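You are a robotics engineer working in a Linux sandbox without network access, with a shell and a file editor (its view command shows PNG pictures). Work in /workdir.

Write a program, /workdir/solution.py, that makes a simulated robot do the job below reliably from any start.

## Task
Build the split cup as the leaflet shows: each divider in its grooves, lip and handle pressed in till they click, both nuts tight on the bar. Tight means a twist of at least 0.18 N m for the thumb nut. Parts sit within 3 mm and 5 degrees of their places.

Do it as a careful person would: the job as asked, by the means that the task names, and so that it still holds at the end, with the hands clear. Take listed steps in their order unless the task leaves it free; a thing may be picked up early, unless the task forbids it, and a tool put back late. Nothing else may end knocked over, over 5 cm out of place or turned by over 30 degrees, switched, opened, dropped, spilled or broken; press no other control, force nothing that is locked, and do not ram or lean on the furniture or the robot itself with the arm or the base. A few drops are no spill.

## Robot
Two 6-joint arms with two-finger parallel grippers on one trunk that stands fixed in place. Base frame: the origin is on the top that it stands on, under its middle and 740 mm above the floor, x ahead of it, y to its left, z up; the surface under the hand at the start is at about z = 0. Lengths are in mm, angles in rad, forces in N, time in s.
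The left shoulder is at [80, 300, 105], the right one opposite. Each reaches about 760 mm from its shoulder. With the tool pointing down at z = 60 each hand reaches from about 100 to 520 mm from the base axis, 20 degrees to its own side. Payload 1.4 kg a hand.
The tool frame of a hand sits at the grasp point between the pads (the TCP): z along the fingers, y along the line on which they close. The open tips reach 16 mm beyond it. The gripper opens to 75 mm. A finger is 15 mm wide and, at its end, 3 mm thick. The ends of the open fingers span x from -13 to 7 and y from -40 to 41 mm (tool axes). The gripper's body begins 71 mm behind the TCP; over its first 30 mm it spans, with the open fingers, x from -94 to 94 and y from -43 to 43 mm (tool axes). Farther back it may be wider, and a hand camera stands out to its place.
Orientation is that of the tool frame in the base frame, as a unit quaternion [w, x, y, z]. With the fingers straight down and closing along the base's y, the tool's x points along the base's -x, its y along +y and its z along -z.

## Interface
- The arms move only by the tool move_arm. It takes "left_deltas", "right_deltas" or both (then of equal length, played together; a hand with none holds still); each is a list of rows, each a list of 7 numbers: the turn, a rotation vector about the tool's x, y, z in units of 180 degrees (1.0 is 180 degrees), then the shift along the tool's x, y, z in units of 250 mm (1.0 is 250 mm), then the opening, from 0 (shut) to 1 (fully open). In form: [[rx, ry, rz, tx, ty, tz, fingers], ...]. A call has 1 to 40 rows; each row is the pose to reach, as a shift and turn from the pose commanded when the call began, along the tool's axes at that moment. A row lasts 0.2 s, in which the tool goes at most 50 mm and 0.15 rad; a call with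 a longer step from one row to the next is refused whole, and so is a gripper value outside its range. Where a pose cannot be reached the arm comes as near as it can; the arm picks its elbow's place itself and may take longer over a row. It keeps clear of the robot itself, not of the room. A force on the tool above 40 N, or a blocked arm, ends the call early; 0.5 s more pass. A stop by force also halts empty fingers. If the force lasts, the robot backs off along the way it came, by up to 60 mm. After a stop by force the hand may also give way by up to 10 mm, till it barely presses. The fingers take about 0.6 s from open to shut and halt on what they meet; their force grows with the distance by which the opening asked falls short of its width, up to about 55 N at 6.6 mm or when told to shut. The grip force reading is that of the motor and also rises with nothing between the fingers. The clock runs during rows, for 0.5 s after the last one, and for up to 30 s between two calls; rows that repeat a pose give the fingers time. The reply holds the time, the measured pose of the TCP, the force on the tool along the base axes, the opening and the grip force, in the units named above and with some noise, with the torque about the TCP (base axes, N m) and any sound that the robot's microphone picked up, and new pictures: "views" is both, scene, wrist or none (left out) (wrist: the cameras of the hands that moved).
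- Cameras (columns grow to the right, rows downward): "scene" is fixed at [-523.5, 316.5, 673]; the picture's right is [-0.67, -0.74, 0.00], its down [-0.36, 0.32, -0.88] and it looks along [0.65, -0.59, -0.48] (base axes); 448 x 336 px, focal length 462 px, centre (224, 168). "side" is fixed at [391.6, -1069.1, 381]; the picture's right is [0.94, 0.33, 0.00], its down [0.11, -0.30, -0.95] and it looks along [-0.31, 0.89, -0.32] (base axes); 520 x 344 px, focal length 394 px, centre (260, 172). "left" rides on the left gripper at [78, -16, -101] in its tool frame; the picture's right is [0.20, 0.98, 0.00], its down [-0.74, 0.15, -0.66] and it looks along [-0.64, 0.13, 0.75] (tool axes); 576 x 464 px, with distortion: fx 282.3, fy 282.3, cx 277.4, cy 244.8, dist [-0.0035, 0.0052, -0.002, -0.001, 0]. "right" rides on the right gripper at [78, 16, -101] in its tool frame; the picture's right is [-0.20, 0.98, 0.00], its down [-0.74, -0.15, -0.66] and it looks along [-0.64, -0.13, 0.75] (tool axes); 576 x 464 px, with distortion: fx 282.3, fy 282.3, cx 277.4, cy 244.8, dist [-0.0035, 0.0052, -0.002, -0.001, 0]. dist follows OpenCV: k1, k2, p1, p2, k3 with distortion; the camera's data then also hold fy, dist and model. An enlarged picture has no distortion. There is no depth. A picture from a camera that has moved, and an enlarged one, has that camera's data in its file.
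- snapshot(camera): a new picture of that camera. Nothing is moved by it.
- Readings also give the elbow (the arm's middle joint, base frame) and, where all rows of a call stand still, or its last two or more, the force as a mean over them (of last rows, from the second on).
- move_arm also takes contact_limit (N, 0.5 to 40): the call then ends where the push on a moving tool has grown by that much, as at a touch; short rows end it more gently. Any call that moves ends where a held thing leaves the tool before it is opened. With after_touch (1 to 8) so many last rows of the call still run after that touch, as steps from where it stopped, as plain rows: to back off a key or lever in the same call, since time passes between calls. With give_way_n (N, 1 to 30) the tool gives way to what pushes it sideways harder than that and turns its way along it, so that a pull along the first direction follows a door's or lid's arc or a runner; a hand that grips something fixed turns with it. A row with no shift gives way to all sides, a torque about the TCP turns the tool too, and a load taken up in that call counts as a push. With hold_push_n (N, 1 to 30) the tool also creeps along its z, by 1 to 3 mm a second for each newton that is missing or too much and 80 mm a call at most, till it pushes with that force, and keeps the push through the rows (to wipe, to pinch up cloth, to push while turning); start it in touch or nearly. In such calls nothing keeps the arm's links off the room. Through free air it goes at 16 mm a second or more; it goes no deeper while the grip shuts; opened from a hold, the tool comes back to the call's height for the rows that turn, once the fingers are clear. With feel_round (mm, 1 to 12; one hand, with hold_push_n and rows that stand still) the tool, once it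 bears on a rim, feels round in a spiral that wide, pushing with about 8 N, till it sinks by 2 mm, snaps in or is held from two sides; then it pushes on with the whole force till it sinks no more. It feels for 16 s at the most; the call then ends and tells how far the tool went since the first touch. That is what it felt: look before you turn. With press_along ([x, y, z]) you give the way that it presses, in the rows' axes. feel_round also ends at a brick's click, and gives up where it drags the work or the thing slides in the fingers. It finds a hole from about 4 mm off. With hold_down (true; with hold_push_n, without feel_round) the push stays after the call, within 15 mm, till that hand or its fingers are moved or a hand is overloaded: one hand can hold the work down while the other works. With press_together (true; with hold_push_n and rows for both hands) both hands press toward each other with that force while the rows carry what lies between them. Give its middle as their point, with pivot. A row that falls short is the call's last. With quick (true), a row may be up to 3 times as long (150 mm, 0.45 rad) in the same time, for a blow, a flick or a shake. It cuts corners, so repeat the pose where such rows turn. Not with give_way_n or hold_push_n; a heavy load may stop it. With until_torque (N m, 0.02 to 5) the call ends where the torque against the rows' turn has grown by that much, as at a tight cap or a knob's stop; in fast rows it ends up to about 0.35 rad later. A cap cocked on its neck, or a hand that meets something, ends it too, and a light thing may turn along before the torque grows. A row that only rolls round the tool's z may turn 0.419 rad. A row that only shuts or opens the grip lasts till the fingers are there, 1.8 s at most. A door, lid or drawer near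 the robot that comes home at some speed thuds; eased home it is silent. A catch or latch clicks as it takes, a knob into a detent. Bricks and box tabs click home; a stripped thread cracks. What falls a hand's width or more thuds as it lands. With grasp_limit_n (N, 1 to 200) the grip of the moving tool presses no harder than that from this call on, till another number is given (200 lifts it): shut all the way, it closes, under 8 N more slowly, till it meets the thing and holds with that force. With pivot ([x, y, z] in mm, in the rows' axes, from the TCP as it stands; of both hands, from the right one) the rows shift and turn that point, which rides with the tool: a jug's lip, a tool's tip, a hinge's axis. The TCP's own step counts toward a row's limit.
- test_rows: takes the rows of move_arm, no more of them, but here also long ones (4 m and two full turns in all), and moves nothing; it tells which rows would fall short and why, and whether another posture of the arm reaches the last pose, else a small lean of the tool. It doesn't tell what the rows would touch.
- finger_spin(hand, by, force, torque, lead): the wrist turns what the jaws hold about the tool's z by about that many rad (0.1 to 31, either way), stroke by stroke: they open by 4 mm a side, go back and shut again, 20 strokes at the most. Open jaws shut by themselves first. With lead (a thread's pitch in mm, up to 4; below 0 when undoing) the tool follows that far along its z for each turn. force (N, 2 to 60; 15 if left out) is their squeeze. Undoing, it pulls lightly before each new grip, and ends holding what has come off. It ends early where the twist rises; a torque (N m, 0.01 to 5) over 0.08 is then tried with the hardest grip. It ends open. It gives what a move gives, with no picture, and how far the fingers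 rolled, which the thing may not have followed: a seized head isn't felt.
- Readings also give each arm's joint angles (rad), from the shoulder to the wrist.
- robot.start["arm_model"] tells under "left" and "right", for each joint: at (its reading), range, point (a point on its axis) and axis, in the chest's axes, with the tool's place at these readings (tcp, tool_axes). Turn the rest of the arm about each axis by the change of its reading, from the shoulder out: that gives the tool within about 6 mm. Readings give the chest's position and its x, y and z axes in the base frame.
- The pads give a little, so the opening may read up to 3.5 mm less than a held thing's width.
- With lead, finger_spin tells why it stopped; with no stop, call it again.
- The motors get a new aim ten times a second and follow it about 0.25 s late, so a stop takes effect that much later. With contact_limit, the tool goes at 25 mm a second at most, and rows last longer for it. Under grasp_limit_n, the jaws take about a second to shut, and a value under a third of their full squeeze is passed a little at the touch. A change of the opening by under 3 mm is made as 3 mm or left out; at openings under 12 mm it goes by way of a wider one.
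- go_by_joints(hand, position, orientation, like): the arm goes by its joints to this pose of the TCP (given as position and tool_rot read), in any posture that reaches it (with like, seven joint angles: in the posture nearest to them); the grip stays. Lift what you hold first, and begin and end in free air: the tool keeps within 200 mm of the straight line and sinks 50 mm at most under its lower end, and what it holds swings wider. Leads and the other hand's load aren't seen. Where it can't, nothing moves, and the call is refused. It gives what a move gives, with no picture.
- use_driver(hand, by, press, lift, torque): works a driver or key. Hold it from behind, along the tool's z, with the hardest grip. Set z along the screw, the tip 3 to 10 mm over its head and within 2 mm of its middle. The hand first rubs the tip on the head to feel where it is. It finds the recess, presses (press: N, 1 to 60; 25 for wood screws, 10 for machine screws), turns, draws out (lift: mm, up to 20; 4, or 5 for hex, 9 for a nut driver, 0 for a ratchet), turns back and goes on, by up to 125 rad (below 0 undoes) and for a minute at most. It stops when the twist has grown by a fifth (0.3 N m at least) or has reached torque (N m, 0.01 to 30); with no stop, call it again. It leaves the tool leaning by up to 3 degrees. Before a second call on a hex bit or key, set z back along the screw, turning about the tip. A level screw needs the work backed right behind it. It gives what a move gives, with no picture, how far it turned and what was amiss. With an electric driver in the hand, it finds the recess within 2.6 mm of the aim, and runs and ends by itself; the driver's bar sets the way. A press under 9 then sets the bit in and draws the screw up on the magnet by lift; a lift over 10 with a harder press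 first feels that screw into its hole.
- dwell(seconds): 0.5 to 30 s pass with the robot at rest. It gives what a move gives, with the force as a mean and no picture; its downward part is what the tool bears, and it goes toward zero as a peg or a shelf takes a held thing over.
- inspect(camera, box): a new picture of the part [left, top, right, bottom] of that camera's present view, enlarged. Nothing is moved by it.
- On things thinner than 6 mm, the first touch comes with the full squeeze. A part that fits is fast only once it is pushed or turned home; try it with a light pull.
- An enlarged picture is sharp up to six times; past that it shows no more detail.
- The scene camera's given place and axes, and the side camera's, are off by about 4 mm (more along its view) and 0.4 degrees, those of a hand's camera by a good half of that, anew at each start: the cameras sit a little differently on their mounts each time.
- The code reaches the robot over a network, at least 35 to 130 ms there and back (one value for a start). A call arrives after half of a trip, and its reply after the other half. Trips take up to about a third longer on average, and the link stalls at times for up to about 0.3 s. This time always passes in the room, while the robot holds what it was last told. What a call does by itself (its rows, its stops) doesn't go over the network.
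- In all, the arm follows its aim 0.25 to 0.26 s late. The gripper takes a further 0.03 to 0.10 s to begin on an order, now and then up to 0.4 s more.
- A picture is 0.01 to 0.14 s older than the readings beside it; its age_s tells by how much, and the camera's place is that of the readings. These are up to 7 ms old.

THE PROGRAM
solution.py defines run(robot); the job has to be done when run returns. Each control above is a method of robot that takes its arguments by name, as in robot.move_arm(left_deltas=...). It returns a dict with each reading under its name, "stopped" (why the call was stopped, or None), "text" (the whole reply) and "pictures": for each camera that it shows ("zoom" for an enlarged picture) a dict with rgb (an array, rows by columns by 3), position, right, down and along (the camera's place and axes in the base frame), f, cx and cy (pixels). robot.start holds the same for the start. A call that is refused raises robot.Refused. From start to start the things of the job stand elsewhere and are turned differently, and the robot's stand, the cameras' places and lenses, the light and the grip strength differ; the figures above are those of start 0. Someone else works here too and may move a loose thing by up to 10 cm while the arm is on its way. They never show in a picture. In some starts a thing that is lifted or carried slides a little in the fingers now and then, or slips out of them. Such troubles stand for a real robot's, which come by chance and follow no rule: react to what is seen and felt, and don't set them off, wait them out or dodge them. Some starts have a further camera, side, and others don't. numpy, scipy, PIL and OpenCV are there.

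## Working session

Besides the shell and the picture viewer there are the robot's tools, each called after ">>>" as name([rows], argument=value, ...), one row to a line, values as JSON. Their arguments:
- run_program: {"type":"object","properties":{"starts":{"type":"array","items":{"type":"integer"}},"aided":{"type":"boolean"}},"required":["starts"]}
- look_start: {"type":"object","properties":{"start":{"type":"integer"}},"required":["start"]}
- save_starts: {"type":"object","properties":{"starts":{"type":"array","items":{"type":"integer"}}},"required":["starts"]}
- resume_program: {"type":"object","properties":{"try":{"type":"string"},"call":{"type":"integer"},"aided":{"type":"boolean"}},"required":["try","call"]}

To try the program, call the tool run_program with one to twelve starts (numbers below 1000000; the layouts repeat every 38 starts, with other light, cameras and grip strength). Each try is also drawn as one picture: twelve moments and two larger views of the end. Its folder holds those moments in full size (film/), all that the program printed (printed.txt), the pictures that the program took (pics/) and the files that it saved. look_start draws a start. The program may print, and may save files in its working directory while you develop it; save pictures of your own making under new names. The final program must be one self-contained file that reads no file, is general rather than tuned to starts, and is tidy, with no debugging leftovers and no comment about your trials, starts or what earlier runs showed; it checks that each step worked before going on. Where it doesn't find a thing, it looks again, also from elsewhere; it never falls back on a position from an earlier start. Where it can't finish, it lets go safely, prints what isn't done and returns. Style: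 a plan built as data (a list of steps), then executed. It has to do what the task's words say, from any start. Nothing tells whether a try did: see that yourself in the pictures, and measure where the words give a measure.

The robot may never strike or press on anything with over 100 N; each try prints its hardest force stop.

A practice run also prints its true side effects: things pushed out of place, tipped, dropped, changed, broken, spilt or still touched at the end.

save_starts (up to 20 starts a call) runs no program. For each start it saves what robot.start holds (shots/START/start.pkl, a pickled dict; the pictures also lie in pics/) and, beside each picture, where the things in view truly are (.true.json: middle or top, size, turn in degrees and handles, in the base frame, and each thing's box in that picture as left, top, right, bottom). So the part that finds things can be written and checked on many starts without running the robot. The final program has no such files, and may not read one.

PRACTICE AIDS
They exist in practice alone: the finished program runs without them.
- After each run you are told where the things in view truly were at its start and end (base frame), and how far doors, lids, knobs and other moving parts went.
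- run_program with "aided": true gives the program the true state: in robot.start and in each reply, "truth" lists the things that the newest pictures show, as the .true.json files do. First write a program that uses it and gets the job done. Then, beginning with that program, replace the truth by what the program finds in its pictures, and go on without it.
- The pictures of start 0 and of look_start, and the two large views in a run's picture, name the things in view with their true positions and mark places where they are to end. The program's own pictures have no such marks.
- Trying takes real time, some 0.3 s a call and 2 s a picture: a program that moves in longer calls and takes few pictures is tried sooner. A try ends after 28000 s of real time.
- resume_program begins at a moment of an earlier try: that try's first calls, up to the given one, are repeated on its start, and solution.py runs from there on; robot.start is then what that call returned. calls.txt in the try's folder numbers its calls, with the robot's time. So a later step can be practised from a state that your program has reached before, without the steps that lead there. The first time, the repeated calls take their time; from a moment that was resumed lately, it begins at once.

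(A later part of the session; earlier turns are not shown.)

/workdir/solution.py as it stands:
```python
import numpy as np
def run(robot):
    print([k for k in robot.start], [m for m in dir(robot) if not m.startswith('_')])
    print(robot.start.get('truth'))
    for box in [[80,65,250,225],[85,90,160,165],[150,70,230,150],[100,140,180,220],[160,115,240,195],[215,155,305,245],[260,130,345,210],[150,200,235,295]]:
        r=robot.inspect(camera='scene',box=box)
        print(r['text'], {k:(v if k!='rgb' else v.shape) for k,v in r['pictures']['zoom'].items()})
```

>>> run_program(starts=[5], aided=true)

```text
start 5: the program ran to its end; ended at 1 s after 8 calls; force stops 0; side effects: none; picture: runs/004_start5/film.png
truly, at the start (base frame, mm): narrow divider middle [254.0, -425.0, 47.0], turned -90.0 degrees; medium divider middle [374.0, -425.0, 47.0], turned -90.0 degrees; wide divider middle [336.0, -425.0, 47.0], turned -90.0 degrees; medium divider middle [216.0, -425.0, 47.0], turned -90.0 degrees; narrow divider middle [294.0, -425.0, 47.0], turned -90.0 degrees; clamp bar middle [353.0, -47.0, 6.0], turned -87.0 degrees; thumb nut middle [338.0, -548.0, 8.0], turned -55.0 degrees; thumb nut middle [220.0, -518.0, 8.0], turned -123.0 degrees; cup handle middle [231.0, 50.0, 42.0], turned -90.0 degrees; pouring lip middle [301.0, 48.0, 39.0], turned -90.0 degrees; scraper middle [278.0, -630.0, 61.0], turned -90.0 degrees; scraper middle [338.0, -630.0, 61.0], turned -90.0 degrees; beaker middle [253.0, -730.0, 45.0], turned -90.0 degrees; flat stick middle [235.0, 505.0, 109.0], turned 180.0 degrees; paddle middle [363.0, -730.0, 83.0], turned -90.0 degrees; drip glass middle [218.0, 505.0, 50.0], turned -90.0 degrees
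truly, at the end (base frame, mm): narrow divider middle [254.0, -425.0, 47.0], turned -90.0 degrees; medium divider middle [374.0, -425.0, 47.0], turned -90.0 degrees; wide divider middle [336.0, -425.0, 47.0], turned -90.0 degrees; medium divider middle [216.0, -425.0, 47.0], turned -90.0 degrees; narrow divider middle [294.0, -425.0, 47.0], turned -90.0 degrees; clamp bar middle [353.0, -47.0, 6.0], turned -87.0 degrees; thumb nut middle [338.0, -548.0, 8.0], turned -55.0 degrees; thumb nut middle [220.0, -518.0, 8.0], turned -123.0 degrees; cup handle middle [231.0, 50.0, 42.0], turned -90.0 degrees; pouring lip middle [301.0, 48.0, 39.0], turned -90.0 degrees; scraper middle [278.0, -630.0, 61.0], turned -90.0 degrees; scraper middle [338.0, -630.0, 61.0], turned -90.0 degrees; beaker middle [253.0, -730.0, 45.0], turned -90.0 degrees; flat stick middle [235.0, 505.0, 109.0], turned 180.0 degrees; paddle middle [363.0, -730.0, 83.0], turned -90.0 degrees; drip glass middle [218.0, 505.0, 50.0], turned -90.0 degrees
: [48.0, 48.0, 100.0], 'yaw': -90.0, 'tilt': 0, 'foot_top_z': [0.0, 100.0]}]
2.10 times; it has an f, cx and cy of its own {'position': array([-268.8,  452.9,  686.9]), 'right': array([-0.7014, -0.7128,  0.    ]), 'down': array([-0.3779,  0.3718, -0.8479]), 'along': array([ 0.6044, -0.5947, -0.5301]), 'f': 842.7, 'cx': 347.9, 'cy': 216.3, 'age_s': 0.098, 'rgb': (336, 448, 3)}
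4.48 times; it has an f, cx and cy of its own {'position': array([-268.8,  452.9,  686.9]), 'right': array([-0.7014, -0.7128,  0.    ]), 'down': array([-0.3779,  0.3718, -0.8479]), 'along': array([ 0.6044, -0.5947, -0.5301]), 'f': 1797.8, 'cx': 678.7, 'cy': 349.4, 'age_s': 0.075, 'rgb': (336, 448, 3)}
4.20 times; it has an f, cx and cy of its own {'position': array([-268.8,  452.9,  686.9]), 'right': array([-0.7014, -0.7128,  0.    ]), 'down': array([-0.3779,  0.3718, -0.8479]), 'along': array([ 0.6044, -0.5947, -0.5301]), 'f': 1685.5, 'cx': 366.8, 'cy': 411.6, 'age_s': 0.062, 'rgb': (336, 448, 3)}
4.20 times; it has an f, cx and cy of its own {'position': array([-268.8,  452.9,  686.9]), 'right': array([-0.7014, -0.7128,  0.    ]), 'down': array([-0.3779,  0.3718, -0.8479]), 'along': array([ 0.6044, -0.5947, -0.5301]), 'f': 1685.5, 'cx': 576.8, 'cy': 117.6, 'age_s': 0.069, 'rgb': (336, 448, 3)}
4.20 times; it has an f, cx and cy of its own {'position': array([-268.8,  452.9,  686.9]), 'right': array([-0.7014, -0.7128,  0.    ]), 'down': array([-0.3779,  0.3718, -0.8479]), 'along': array([ 0.6044, -0.5947, -0.5301]), 'f': 1685.5, 'cx': 324.8, 'cy': 222.6, 'age_s': 0.102, 'rgb': (336, 448, 3)}
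3.73 times; it has an f, cx and cy of its own {'position': array([-268.8,  452.9,  686.9]), 'right': array([-0.7014, -0.7128,  0.    ]), 'down': array([-0.3779,  0.3718, -0.8479]), 'along': array([ 0.6044, -0.5947, -0.5301]), 'f': 1498.2, 'cx': 89.6, 'cy': 48.5, 'age_s': 0.089, 'rgb': (336, 448, 3)}
4.20 times; it has an f, cx and cy of its own {'position': array([-268.8,  452.9,  686.9]), 'right': array([-0.7014, -0.7128,  0.    ]), 'down': array([-0.3779,  0.3718, -0.8479]), 'along': array([ 0.6044, -0.5947, -0.5301]), 'f': 1685.5, 'cx': -105.7, 'cy': 159.6, 'age_s': 0.066, 'rgb': (336, 448, 3)}
3.54 times; it has an f, cx and cy of its own {'position': array([-268.8,  452.9,  686.9]), 'right': array([-0.7014, -0.7128,  0.    ]), 'down': array([-0.3779,  0.3718, -0.8479]), 'along': array([ 0.6044, -0.5947, -0.5301]), 'f': 1419.3, 'cx': 335.4, 'cy': -113.2, 'age_s': 0.093, 'rgb': (336, 448, 3)}
```

```bash
cd /workdir; ls -R runs/004_start5 | head -60; head -c 1500 runs/004_start5/printed.txt; cat runs/004_start5/calls.txt
cat > mont.py <<'E'
import cv2,numpy as np,sys
def mont(files,out,cols=3,w=None):
    ims=[cv2.imread(f) if isinstance(f,str) else f for f in files]
    h0,w0=ims[0].shape[:2]
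    w=w or w0; h=int(h0*w/w0)
    ims=[cv2.resize(i,(w,h),interpolation=cv2.INTER_CUBIC if i.shape[1]<w else cv2.INTER_AREA) for i in ims]
    for i,f in zip(ims,files):
        if isinstance(f,str): cv2.putText(i,f.split('/')[-1][:-4],(4,14),0,0.45,(0,255,255),1)
    while len(ims)%cols: ims.append(np.zeros_like(ims[0]))
    cv2.imwrite(out,np.vstack([np.hstack(ims[i:i+cols]) for i in range(0,len(ims),cols)]))
if __name__=='__main__':
    mont(sys.argv[4:],sys.argv[1],int(sys.argv[2]),int(sys.argv[3]))
E
python3 mont.py pics/a.png 3 640 runs/004_start5/pics/*zoom*.png
```

```text
runs/004_start5:
calls.txt
film
film.png
pics
printed.txt
solution.py

runs/004_start5/film:
00_0s.png
01_0s.png
02_0s.png
03_0s.png
04_0s.png
05_0s.png
06_1s.png
07_1s.png
08_1s.png
09_1s.png
10_1s.png
11_1s.png

runs/004_start5/pics:
000_left.json
000_left.png
000_right.json
000_right.png
000_scene.json
000_scene.png
000_side.json
000_side.png
001_zoom.json
001_zoom.png
002_zoom.json
002_zoom.png
003_zoom.json
003_zoom.png
004_zoom.json
004_zoom.png
005_zoom.json
005_zoom.png
006_zoom.json
006_zoom.png
007_zoom.json
007_zoom.png
008_zoom.json
008_zoom.png
['stopped', 'text', 'time', 'left_position', 'left_tool_rot', 'left_wrist_force', 'left_torque', 'left_opening', 'left_grip_force', 'left_joint angles', 'left_elbow', 'right_position', 'right_tool_rot', 'right_wrist_force', 'right_torque', 'right_opening', 'right_grip_force', 'right_joint angles', 'right_elbow', 'chest position', 'chest axes', 'truth', 'pictures', 'arm_model'] ['Refused', 'start']
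[{'name': 'narrow divider', 'centre': [254.0, -425.0, 47.0], 'size': [78.0, 2.0, 82.0], 'yaw': -90.0, 'tilt': 1, 'foot_top_z': [6.0, 88.0]}, {'name': 'medium divider', 'centre': [374.0, -425.0, 47.0], 'size': [103.0, 2.0, 82.0], 'yaw': -90.0, 'tilt': 1, 'foot_top_z': [6.0, 88.0]}, {'name': 'wide divider', 'centre': [336.0, -425.0, 47.0], 'size': [111.0, 2.0, 82.0], 'yaw': -90.0, 'tilt': 1, 'foot_top_z': [6.0, 88.0]}, {'name': 'medium divider', 'centre': [216.0, -425.0, 47.0], 'size': [103.0, 2.0, 82.0], 'yaw': -90.0, 'tilt': 1, 'foot_top_z': [6.0, 88.0]}, {'name': 'narrow divider', 'centre': [294.0, -425.0, 47.0], 'size': [78.0, 2.0, 82.0], 'yaw': -90.0, 'tilt': 1, 'foot_top_z': [6.0, 88.0]}, {'name': 'clamp bar', 'centre': [353.0, -47.0, 6.0], 'size': [22.0, 166.0, 12.0], 'yaw': -87.0, 'tilt': 0, 'foot_top_z': [0.0, 12.0]}, {'name': 'thumb nut', 'centre': [338.0, -548.0, 8.0], 'size': [30.0, 30.0, 15.0], 'yaw': -55.0, 'tilt': 0, 'foot_top_z': [0.0, 15.0]}, {'name': 'thumb nut', 'centre': [220.0, -518.0, 8.0], 'size': [30.0, 30.0, 15.0], 'yaw': -123.0, 'tilt': 0, 'foot_top_z': [0.0,1 0.1 s inspect
2 0.2 s inspect
3 0.3 s inspect
4 0.5 s inspect
5 0.6 s inspect
6 0.7 s inspect
7 0.8 s inspect
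8 0.9 s inspect
```

View /workdir/pics/a.png

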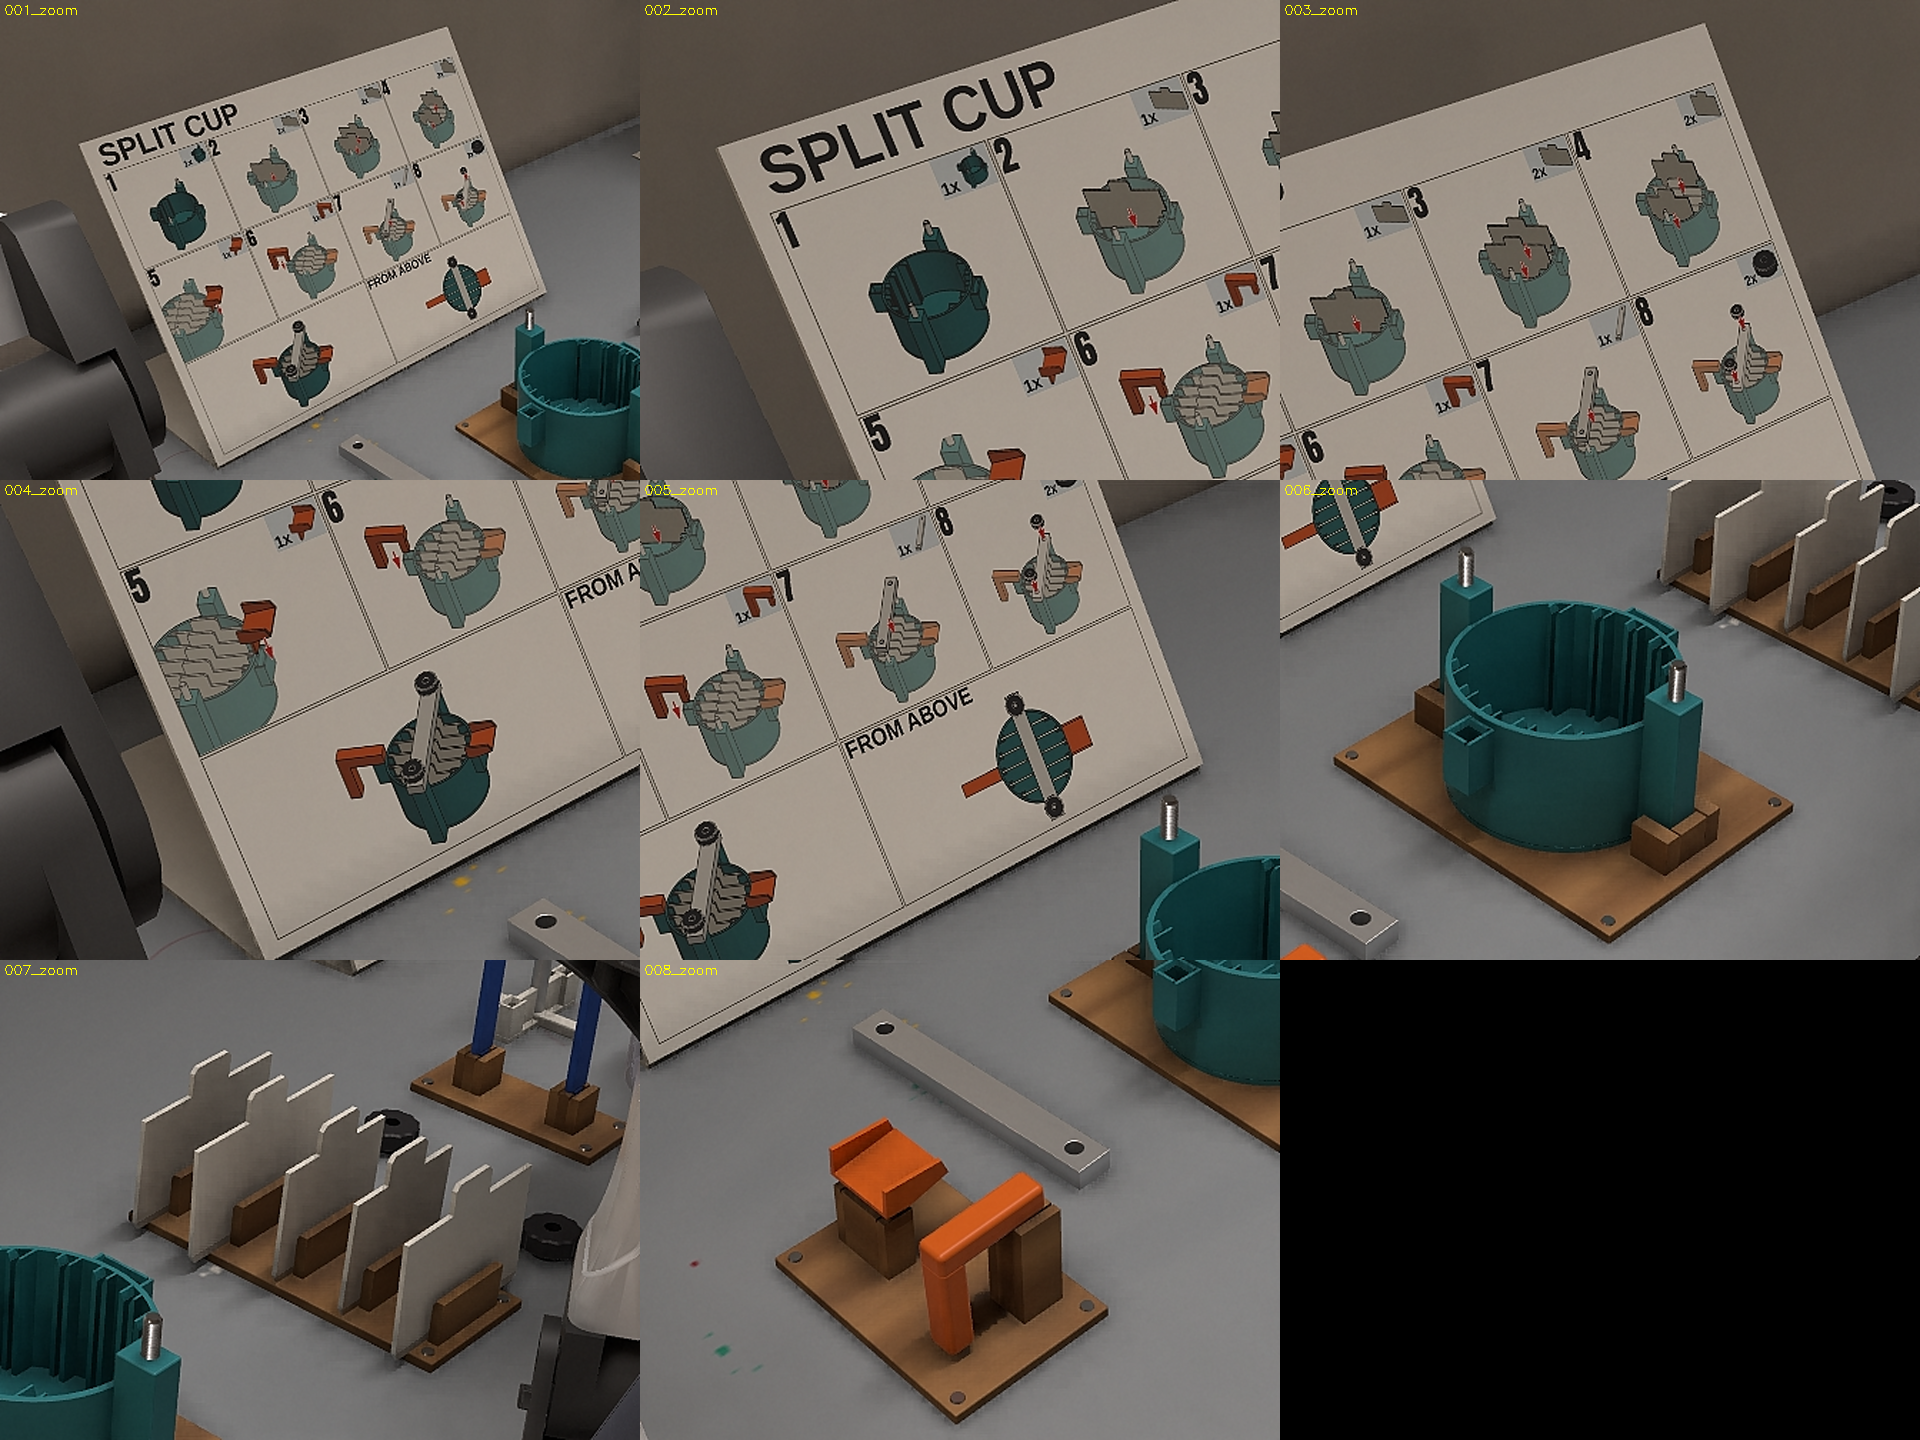

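```bash
cd /workdir; cat > kin.py <<'E'
import numpy as np,pickle
from scipy.spatial.transform import Rotation as Rot
from scipy.optimize import least_squares
def rv(v): return Rot.from_rotvec(v).as_matrix()
class Kin:
    def __init__(s,start,hand='right'):
        m=start['arm_model'][hand]
        s.at=np.array(m['at']); s.rng=np.array(m['range']); s.pt=np.array(m['point'])+[0,0,105]; s.ax=np.array(m['axis'])
        s.tcp=np.array(m['tcp'])+[0,0,105]; s.R=np.array(m['tool_axes']).T
    def fk(s,q):
        R=np.eye(3);t=np.zeros(3)
        for i in range(7):
            if i==2: continue
            a=s.ax[i]/np.linalg.norm(s.ax[i])
            Ri=rv(a*(q[i]-s.at[i])); ti=s.pt[i]-Ri@s.pt[i]
            t=R@ti+t; R=R@Ri
        return R@s.tcp+t,R@s.R
    def ik(s,p,R,q0=None):
        idx=[0,1,3,4,5,6]
        def f(x):
            q=np.zeros(7);q[idx]=x
            pp,RR=s.fk(q)
            return np.r_[pp-p,200*Rot.from_matrix(RR@R.T).as_rotvec()]
        if q0 is None:
            q0=np.array([np.arctan2(p[1]+300,p[0]-60),.2,0,1.6,1.3,1.57,0])
        r=least_squares(f,q0[idx],bounds=(s.rng[idx,0],s.rng[idx,1]))
        q=np.zeros(7);q[idx]=r.x
        return q,np.linalg.norm(r.fun)
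def down(yaw):
    return rv([0,0,np.radians(yaw)])@np.diag([-1,1,-1.])
if __name__=='__main__':
    k=Kin(pickle.load(open('shots/0/start.pkl','rb')))
    np.set_printoptions(precision=2,suppress=True)
    for r in [120,150,180,220,260,300,350,400,450,500,550]:
        out=[]
        for z in [10,60,100,140,160,180,200,220,240,280]:
            q,e=k.ik(np.array([60+r,-300,z]),down(0))
            out.append(f'{z}:{q[4]:.2f}' +('*' if e>.5 else ' '))
        print(r,*out, q)
    for yaw in [-120,-90,0,90,120,180]:
        for p in [[295,-200,150],[216,-425,100],[374,-425,100],[231,50,60],[301,48,60]]:
            print(yaw,p,*k.ik(np.array(p),down(yaw)))
E
python3 kin.py
```

```text
120 10:0.90  60:1.14  100:1.31  140:1.46  160:1.54* 180:1.54* 200:1.54* 220:1.54* 240:1.54* 280:1.54* [-0.   -0.46  0.    1.78  1.54  1.57 -0.  ]
150 10:0.86  60:1.10  100:1.26  140:1.42  160:1.50  180:1.54* 200:1.54* 220:1.54* 240:1.54* 280:1.54* [-0.   -0.37  0.    1.7   1.54  1.57 -0.  ]
180 10:0.84  60:1.07  100:1.23  140:1.39  160:1.47  180:1.54* 200:1.54* 220:1.54* 240:1.54* 280:1.54* [-0.   -0.27  0.    1.62  1.54  1.57 -0.  ]
220 10:0.84  60:1.05  100:1.22  140:1.38  160:1.46  180:1.54  200:1.54* 220:1.54* 240:1.54* 280:1.54* [-0.   -0.14  0.    1.49  1.54  1.57 -0.  ]
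260 10:0.87  60:1.07  100:1.23  140:1.38  160:1.46  180:1.54* 200:1.54* 220:1.54* 240:1.54* 280:1.54* [-0.   -0.01  0.    1.36  1.54  1.57 -0.  ]
300 10:0.92  60:1.10  100:1.26  140:1.42  160:1.50  180:1.54* 200:1.54* 220:1.54* 240:1.54* 280:1.54* [-0.    0.11  0.    1.23  1.54  1.57 -0.  ]
350 10:1.00  60:1.18  100:1.33  140:1.50  160:1.54* 180:1.54* 200:1.54* 220:1.54* 240:1.54* 280:1.54* [-0.    0.27  0.    1.04  1.54  1.57 -0.  ]
400 10:1.13  60:1.31  100:1.48  140:1.54* 160:1.54* 180:1.54* 200:1.54* 220:1.54* 240:1.54* 280:1.54* [-0.    0.41  0.    0.85  1.54  1.57 -0.  ]
450 10:1.34  60:1.54* 100:1.54* 140:1.54* 160:1.54* 180:1.54* 200:1.54* 220:1.54* 240:1.54* 280:1.54* [-0.    0.56  0.    0.66  1.54  1.57 -0.  ]
500 10:1.54* 60:1.54* 100:1.54* 140:1.54* 160:1.54* 180:1.54* 200:1.54* 220:1.54* 240:1.54* 280:1.54* [-0.    0.7   0.    0.46  1.54  1.57 -0.  ]
550 10:1.42* 60:1.47* 100:1.50* 140:1.53* 160:1.54* 180:1.54* 200:1.54* 220:1.54* 240:1.54* 280:1.54* [-0.    0.83  0.    0.26  1.54  1.57 -0.  ]
-120 [295, -200, 150] [ 0.1  -0.18  0.    1.9   1.42  1.48  2.06] 39.39748502776428
-120 [216, -425, 100] [-0.88 -0.23  0.    2.13  1.24  1.57  1.21] 2.58786681745787e-13
-120 [374, -425, 100] [-0.51  0.24  0.    1.65  1.25  1.57  1.58] 1.1768767766563866e-10
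-120 [231, 50, 60] [ 1.51  0.37  0.    1.71  1.15  1.86 -2.06] 149.78140647409307
-120 [301, 48, 60] [0.61 0.52 0.   1.5  1.22 1.29 2.06] 152.98279067663557
-90 [295, -200, 150] [ 0.23 -0.11  0.    1.83  1.42  1.57  1.8 ] 3.835384795833097e-13
-90 [216, -425, 100] [-0.83 -0.16  0.    2.07  1.23  1.57  0.75] 3.6113870578348697e-13
-90 [374, -425, 100] [-0.49  0.33  0.    1.54  1.27  1.57  1.08] 4.528705384795868e-12
-90 [231, 50, 60] [0.85 0.37 0.   1.67 1.13 1.41 2.06] 87.29674780752148
-90 [301, 48, 60] [0.77 0.51 0.   1.46 1.19 1.46 2.06] 65.34062755080504
0 [295, -200, 150] [0.34 0.1  0.   1.63 1.42 1.57 0.34] 3.698786368326664e-11
0 [216, -425, 100] [-0.56 -0.13  0.    2.05  1.23  1.57 -0.56] 2.0103804869516836e-13
0 [374, -425, 100] [-0.34  0.42  0.    1.42  1.31  1.57 -0.34] 2.428491882716379e-13
0 [231, 50, 60] [1.02 0.56 0.   1.36 1.22 1.57 1.02] 6.365357608003767e-12
0 [301, 48, 60] [0.88 0.74 0.   1.07 1.33 1.57 0.88] 1.5838764162189256e-13
90 [295, -200, 150] [ 0.55  0.02  0.    1.71  1.42  1.57 -1.02] 2.4933645913114636e-13
90 [216, -425, 100] [-0.48 -0.37  0.    2.23  1.29  1.57 -2.05] 2.8066180517145595e-11
90 [374, -425, 100] [-0.25  0.2   0.    1.7   1.24  1.57 -1.82] 2.0512604315544335e-13
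90 [231, 50, 60] [ 1.16  0.64  0.    1.24  1.27  1.57 -0.41] 5.878895269399308e-13
90 [301, 48, 60] [ 1.02  0.79  0.    0.98  1.37  1.57 -0.55] 2.583644185879682e-12
120 [295, -200, 150] [ 0.58 -0.07  0.    1.79  1.42  1.57 -1.52] 1.252194844052121e-13
120 [216, -425, 100] [-0.13 -0.46  0.    2.31  1.31  1.73 -2.06] 60.1122505523149
120 [374, -425, 100] [-0.15  0.15  0.    1.78  1.22  1.66 -2.06] 47.10103000507703
120 [231, 50, 60] [ 1.2   0.58  0.    1.33  1.23  1.57 -0.89] 1.1379645492945546e-13
120 [301, 48, 60] [ 1.05  0.71  0.    1.12  1.31  1.57 -1.04] 1.8664979118234154e-13
180 [295, -200, 150] [ 0.84 -0.21  0.    1.95  1.43  1.74 -2.06] 72.30021491039176
180 [216, -425, 100] [-1.01 -0.4   0.    2.25  1.29  1.51  2.06] 25.186388306261787
180 [374, -425, 100] [-0.72  0.14  0.    1.82  1.22  1.39  2.06] 92.2795488690818
180 [231, 50, 60] [ 1.22  0.41  0.    1.59  1.14  1.57 -1.92] 3.546838219692303e-12
180 [301, 48, 60] [ 1.06  0.52  0.    1.43  1.19  1.58 -2.06] 4.2766235159966595
```

```bash
cd /workdir; cat > base0.py <<'E'
import numpy as np, pickle, cv2
from scipy.spatial.transform import Rotation as Rot
def rv(v): return Rot.from_rotvec(v).as_matrix()
def down(yaw,pitch=0):
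    return rv([0,0,np.radians(yaw)])@rv([0,np.radians(pitch),0])@np.diag([-1,1,-1.])
def quat2R(q): return Rot.from_quat([q[1],q[2],q[3],q[0]]).as_matrix()
def R2quat(R):
    q=Rot.from_matrix(R).as_quat(); return [q[3],q[0],q[1],q[2]]
np.set_printoptions(precision=2,suppress=True,linewidth=200)
LOG=[]
class Arm:
    def __init__(s,robot):
        s.robot=robot; s.last=robot.start; s.p,s.R=s.meas(); s.g=1.0
    def meas(s):
        return np.array(s.last['right_position']),quat2R(s.last['right_tool_rot'])
    def note(s,r,tag=''):
        s.last=r; p,R=s.meas()
        print(tag,'t',r['time'],'cmd',s.p,'err',p-s.p,'rot',np.degrees(Rot.from_matrix(R@s.R.T).as_rotvec()),'F',r['right_wrist_force'],'T',r['right_torque'],'o',r['right_opening'],r['right_grip_force'],'q',r['right_joint angles'],r['stopped'])
        LOG.append(('move',tag,s.p.copy(),s.R.copy(),r))
    def joints(s,p,R):
        r=s.robot.go_by_joints(hand='right',position=[float(x) for x in p],orientation=[float(x) for x in R2quat(R)])
        s.p,s.R=np.array(p,float),R; s.note(r,'J'); return r
    def go(s,p,R=None,g=None,step=30,hold=0,**kw):
        R=s.R if R is None else R; s.g=s.g if g is None else g
        d=s.R.T@(np.array(p)-s.p); w=Rot.from_matrix(s.R.T@R).as_rotvec()
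        n=int(min(40-hold,max(1,np.ceil(np.linalg.norm(d)/step),np.ceil(np.linalg.norm(w)/0.13))))
        rows=[[*(w*k/n/np.pi),*(d*k/n/250),s.g] for k in list(range(1,n+1))+[n]*hold]
        r=s.robot.move_arm(right_deltas=[[float(x) for x in a] for a in rows],**kw)
        s.p,s.R=np.array(p,float),R; s.note(r,'M'); return r
    def snap(s,tag,cam='right'):
        r=s.robot.snapshot(camera=cam); LOG.append(('pic',tag,r['pictures'][cam],s.last,r.get('truth'))); return r['pictures'][cam]
    def zoom(s,tag,pic,X,z,cam='right'):
        v=np.array(X)-pic['position']; d=v@pic['along']
        u=pic['cx']+pic['f']*(v@pic['right'])/d; w=pic['cy']+pic['f']*(v@pic['down'])/d
        H,W=pic['rgb'].shape[:2]
        a,b=W/z/2,H/z/2
        u=np.clip(u,a,W-a); w=np.clip(w,b,H-b)
        r=s.robot.inspect(camera=cam,box=[float(u-a),float(w-b),float(u+a),float(w+b)])
        LOG.append(('pic',tag,r['pictures']['zoom'],s.last,r.get('truth'))); return r['pictures']['zoom']
def dump():
    pickle.dump(LOG,open('log.pkl','wb'))
E
cat base0.py - > solution.py <<'E'
def run(robot):
  try:
    a=Arm(robot)
    r=a.go(a.p+[0,0,50]); print(r['text'])
    r=a.joints([280,-300,170],down(0)); print(r['text'])
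    C=np.array([295,-200,60.])
    for tag,p,R in [('a',[295,-260,150],down(-90,0)),('b',[330,-200,160],down(0,0)),('c',[295,-140,150],down(90,0)),('d',[320,-235,150],down(-45,0))]:
        a.go(p,R)
        pic=a.snap(tag)
        a.zoom(tag,pic,C,2)
        a.zoom(tag,pic,C+[0,55,0],4)
        a.zoom(tag,pic,C+[0,-55,0],4)
    r=robot.snapshot(camera='right'); print(r['text'],list(r))
  finally: dump()
E
```

```text
(no output)
```

>>> run_program(starts=[3], aided=true)

```text
start 3: the program ran to its end; ended at 17 s after 23 calls; force stops 0; side effects: none; picture: runs/005_start3/film.png
truly, at the start (base frame, mm): narrow divider middle [254.0, -425.0, 47.0], turned -90.0 degrees; medium divider middle [374.0, -425.0, 47.0], turned -90.0 degrees; wide divider middle [336.0, -425.0, 47.0], turned -90.0 degrees; medium divider middle [216.0, -425.0, 47.0], turned -90.0 degrees; narrow divider middle [294.0, -425.0, 47.0], turned -90.0 degrees; clamp bar middle [235.0, -59.0, 6.0], turned -97.0 degrees; thumb nut middle [147.0, -431.0, 8.0], turned -104.0 degrees; thumb nut middle [375.0, -551.0, 8.0], turned -73.0 degrees; cup handle middle [231.0, 50.0, 42.0], turned -90.0 degrees; pouring lip middle [301.0, 48.0, 39.0], turned -90.0 degrees; scraper middle [278.0, -630.0, 61.0], turned -90.0 degrees; scraper middle [338.0, -630.0, 61.0], turned -90.0 degrees; beaker middle [253.0, -730.0, 45.0], turned -90.0 degrees; flat stick middle [235.0, 505.0, 109.0], turned 180.0 degrees; paddle middle [363.0, -730.0, 83.0], turned -90.0 degrees; drip glass middle [218.0, 505.0, 50.0], turned -90.0 degrees
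truly, at the end (base frame, mm): narrow divider middle [254.0, -425.0, 47.0], turned -90.0 degrees; medium divider middle [374.0, -425.0, 47.0], turned -90.0 degrees; wide divider middle [336.0, -425.0, 47.0], turned -90.0 degrees; medium divider middle [216.0, -425.0, 47.0], turned -90.0 degrees; narrow divider middle [294.0, -425.0, 47.0], turned -90.0 degrees; clamp bar middle [235.0, -59.0, 6.0], turned -97.0 degrees; thumb nut middle [147.0, -431.0, 8.0], turned -104.0 degrees; thumb nut middle [375.0, -551.0, 8.0], turned -73.0 degrees; cup handle middle [231.0, 50.0, 42.0], turned -90.0 degrees; pouring lip middle [301.0, 48.0, 39.0], turned -90.0 degrees; split cup middle [295.0, -196.0, 59.0], turned -90.0 degrees; flat stick middle [235.0, 505.0, 109.0], turned 180.0 degrees; leaflet middle [574.0, -314.0, 133.0], turned -76.0 degrees; drip glass middle [218.0, 505.0, 50.0], turned -90.0 degrees; leaflet middle [447.0, 690.0, 133.0], turned -90.0 degrees; scraper middle [338.0, -630.0, 61.0], turned -90.0 degrees
.1 q [-1.03, 0.035, 0.0, 1.593, 1.496, 1.576, -1.025] None
time: 1.0
left_position: [398.1, 295.9, 118.3]
left_tool_rot: [-0.009, 0.0, 1.0, -0.003]
left_wrist_force: [0.2, -0.9, 0.1]
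left_torque: [-0.02, -0.01, 0.05]
left_opening: 75.1
left_grip_force: 0.1
left_joint angles: [0.009, 0.449, 0.0, 1.302, 1.407, 1.566, 0.009]
left_elbow: [195.0, 299.0, 343.2]
right_position: [160.0, -541.4, 174.2]
right_tool_rot: [0.002, 0.004, 1.0, -0.009]
right_wrist_force: [-0.4, 2.9, -4.3]
right_torque: [-0.15, -0.05, -0.08]
right_opening: 75.1
right_grip_force: 0.1
right_joint angles: [-1.03, 0.035, 0.0, 1.593, 1.496, 1.576, -1.025]
right_elbow: [75.1, -325.1, 368.8]
right joints allow a turn about the tool's z of: [3.316, -0.873]
chest position: [-0.0, -0.1, 105.0]
chest axes: [[1.0, 0.0, 0.0], [0.0, 1.0, 0.0], [0.0, 0.0, 1.0]]
J t 2.4 cmd [ 280. -300.  170.] err [ 3.5  1.  -0.1] rot [ 0.23 -0.34  0.34] F [1.9, -1.1, 0.0] T [0.03, -0.04, 0.09] o 75.1 0.1 q [0.002, -0.01, 0.0, 1.658, 1.489, 1.567, -0.003] None
time: 2.4
left_position: [398.1, 296.0, 118.3]
left_tool_rot: [-0.009, 0.0, 1.0, -0.003]
left_wrist_force: [0.7, -0.9, 0.3]
left_torque: [0.02, 0.0, 0.02]
left_opening: 75.1
left_grip_force: 0.0
left_joint angles: [0.009, 0.449, 0.0, 1.302, 1.407, 1.566, 0.009]
left_elbow: [195.0, 299.0, 343.2]
right_position: [283.5, -299.0, 169.9]
right_tool_rot: [0.003, -0.003, 1.0, 0.002]
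right_wrist_force: [1.9, -1.1, 0.0]
right_torque: [0.03, -0.04, 0.09]
right_opening: 75.1
right_grip_force: 0.1
right_joint angles: [0.002, -0.01, 0.0, 1.658, 1.489, 1.567, -0.003]
right_elbow: [77.1, -300.0, 369.0]
chest position: [-0.0, -0.1, 105.0]
chest axes: [[1.0, 0.0, 0.0], [0.0, 1.0, 0.0], [0.0, 0.0, 1.0]]
M t 5.5 cmd [ 295. -260.  150.] err [-0.6 -0.8 -0.2] rot [-0.    0.32  0.16] F [4.3, -1.3, 1.9] T [0.06, 0.0, 0.09] o 75.1 0.1 q [-0.021, -0.134, 0.0, 1.852, 1.429, 1.571, 1.55] None
M t 8.9 cmd [ 330. -200.  160.] err [-0.3  0.3  0.1] rot [ 0.   -0.11 -0.23] F [-7.8, -3.2, -5.5] T [0.06, -0.12, -0.08] o 75.1 0.1 q [0.309, 0.229, 0.0, 1.431, 1.482, 1.571, 0.312] None
M t 12.3 cmd [ 295. -140.  150.] err [ 1.4 -1.4 -0.3] rot [-0.16  0.32 -0.65] F [1.5, 3.8, 3.0] T [-0.16, 0.05, -0.1] o 75.1 0.0 q [0.707, 0.161, 0.0, 1.553, 1.433, 1.569, -0.853] None
M t 16.9 cmd [ 320. -235.  150.] err [-0.1  1.  -1.3] rot [-0.12  0.3   0.48] F [4.3, 2.6, 2.1] T [-0.02, -0.07, 0.01] o 75.1 0.1 q [0.12, 0.087, 0.0, 1.641, 1.419, 1.573, 0.899] None
taken ['stopped', 'text', 'taken', 'truth', 'pictures']
```

```bash
cd /workdir; ls runs/005_start3 runs/005_start3/pics | tr '\n' ' '; python3 mont.py pics/a.png 4 500 $(ls runs/005_start3/pics/*.png | grep -v /000_ | head -16)
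```

```text
runs/005_start3: calls.txt film film.png log.pkl pics printed.txt solution.py  runs/005_start3/pics: 000_left.json 000_left.png 000_right.json 000_right.png 000_scene.json 000_scene.png 000_side.json 000_side.png 005_right.json 005_right.png 006_zoom.json 006_zoom.png 007_zoom.json 007_zoom.png 008_zoom.json 008_zoom.png 010_right.json 010_right.png 011_zoom.json 011_zoom.png 012_zoom.json 012_zoom.png 013_zoom.json 013_zoom.png 016_right.json 016_right.png 017_zoom.json 017_zoom.png 018_zoom.json 018_zoom.png 019_zoom.json 019_zoom.png 021_right.json 021_right.png 022_zoom.json 022_zoom.png 023_zoom.json 023_zoom.png 024_zoom.json 024_zoom.png 025_right.json 025_right.png 
```

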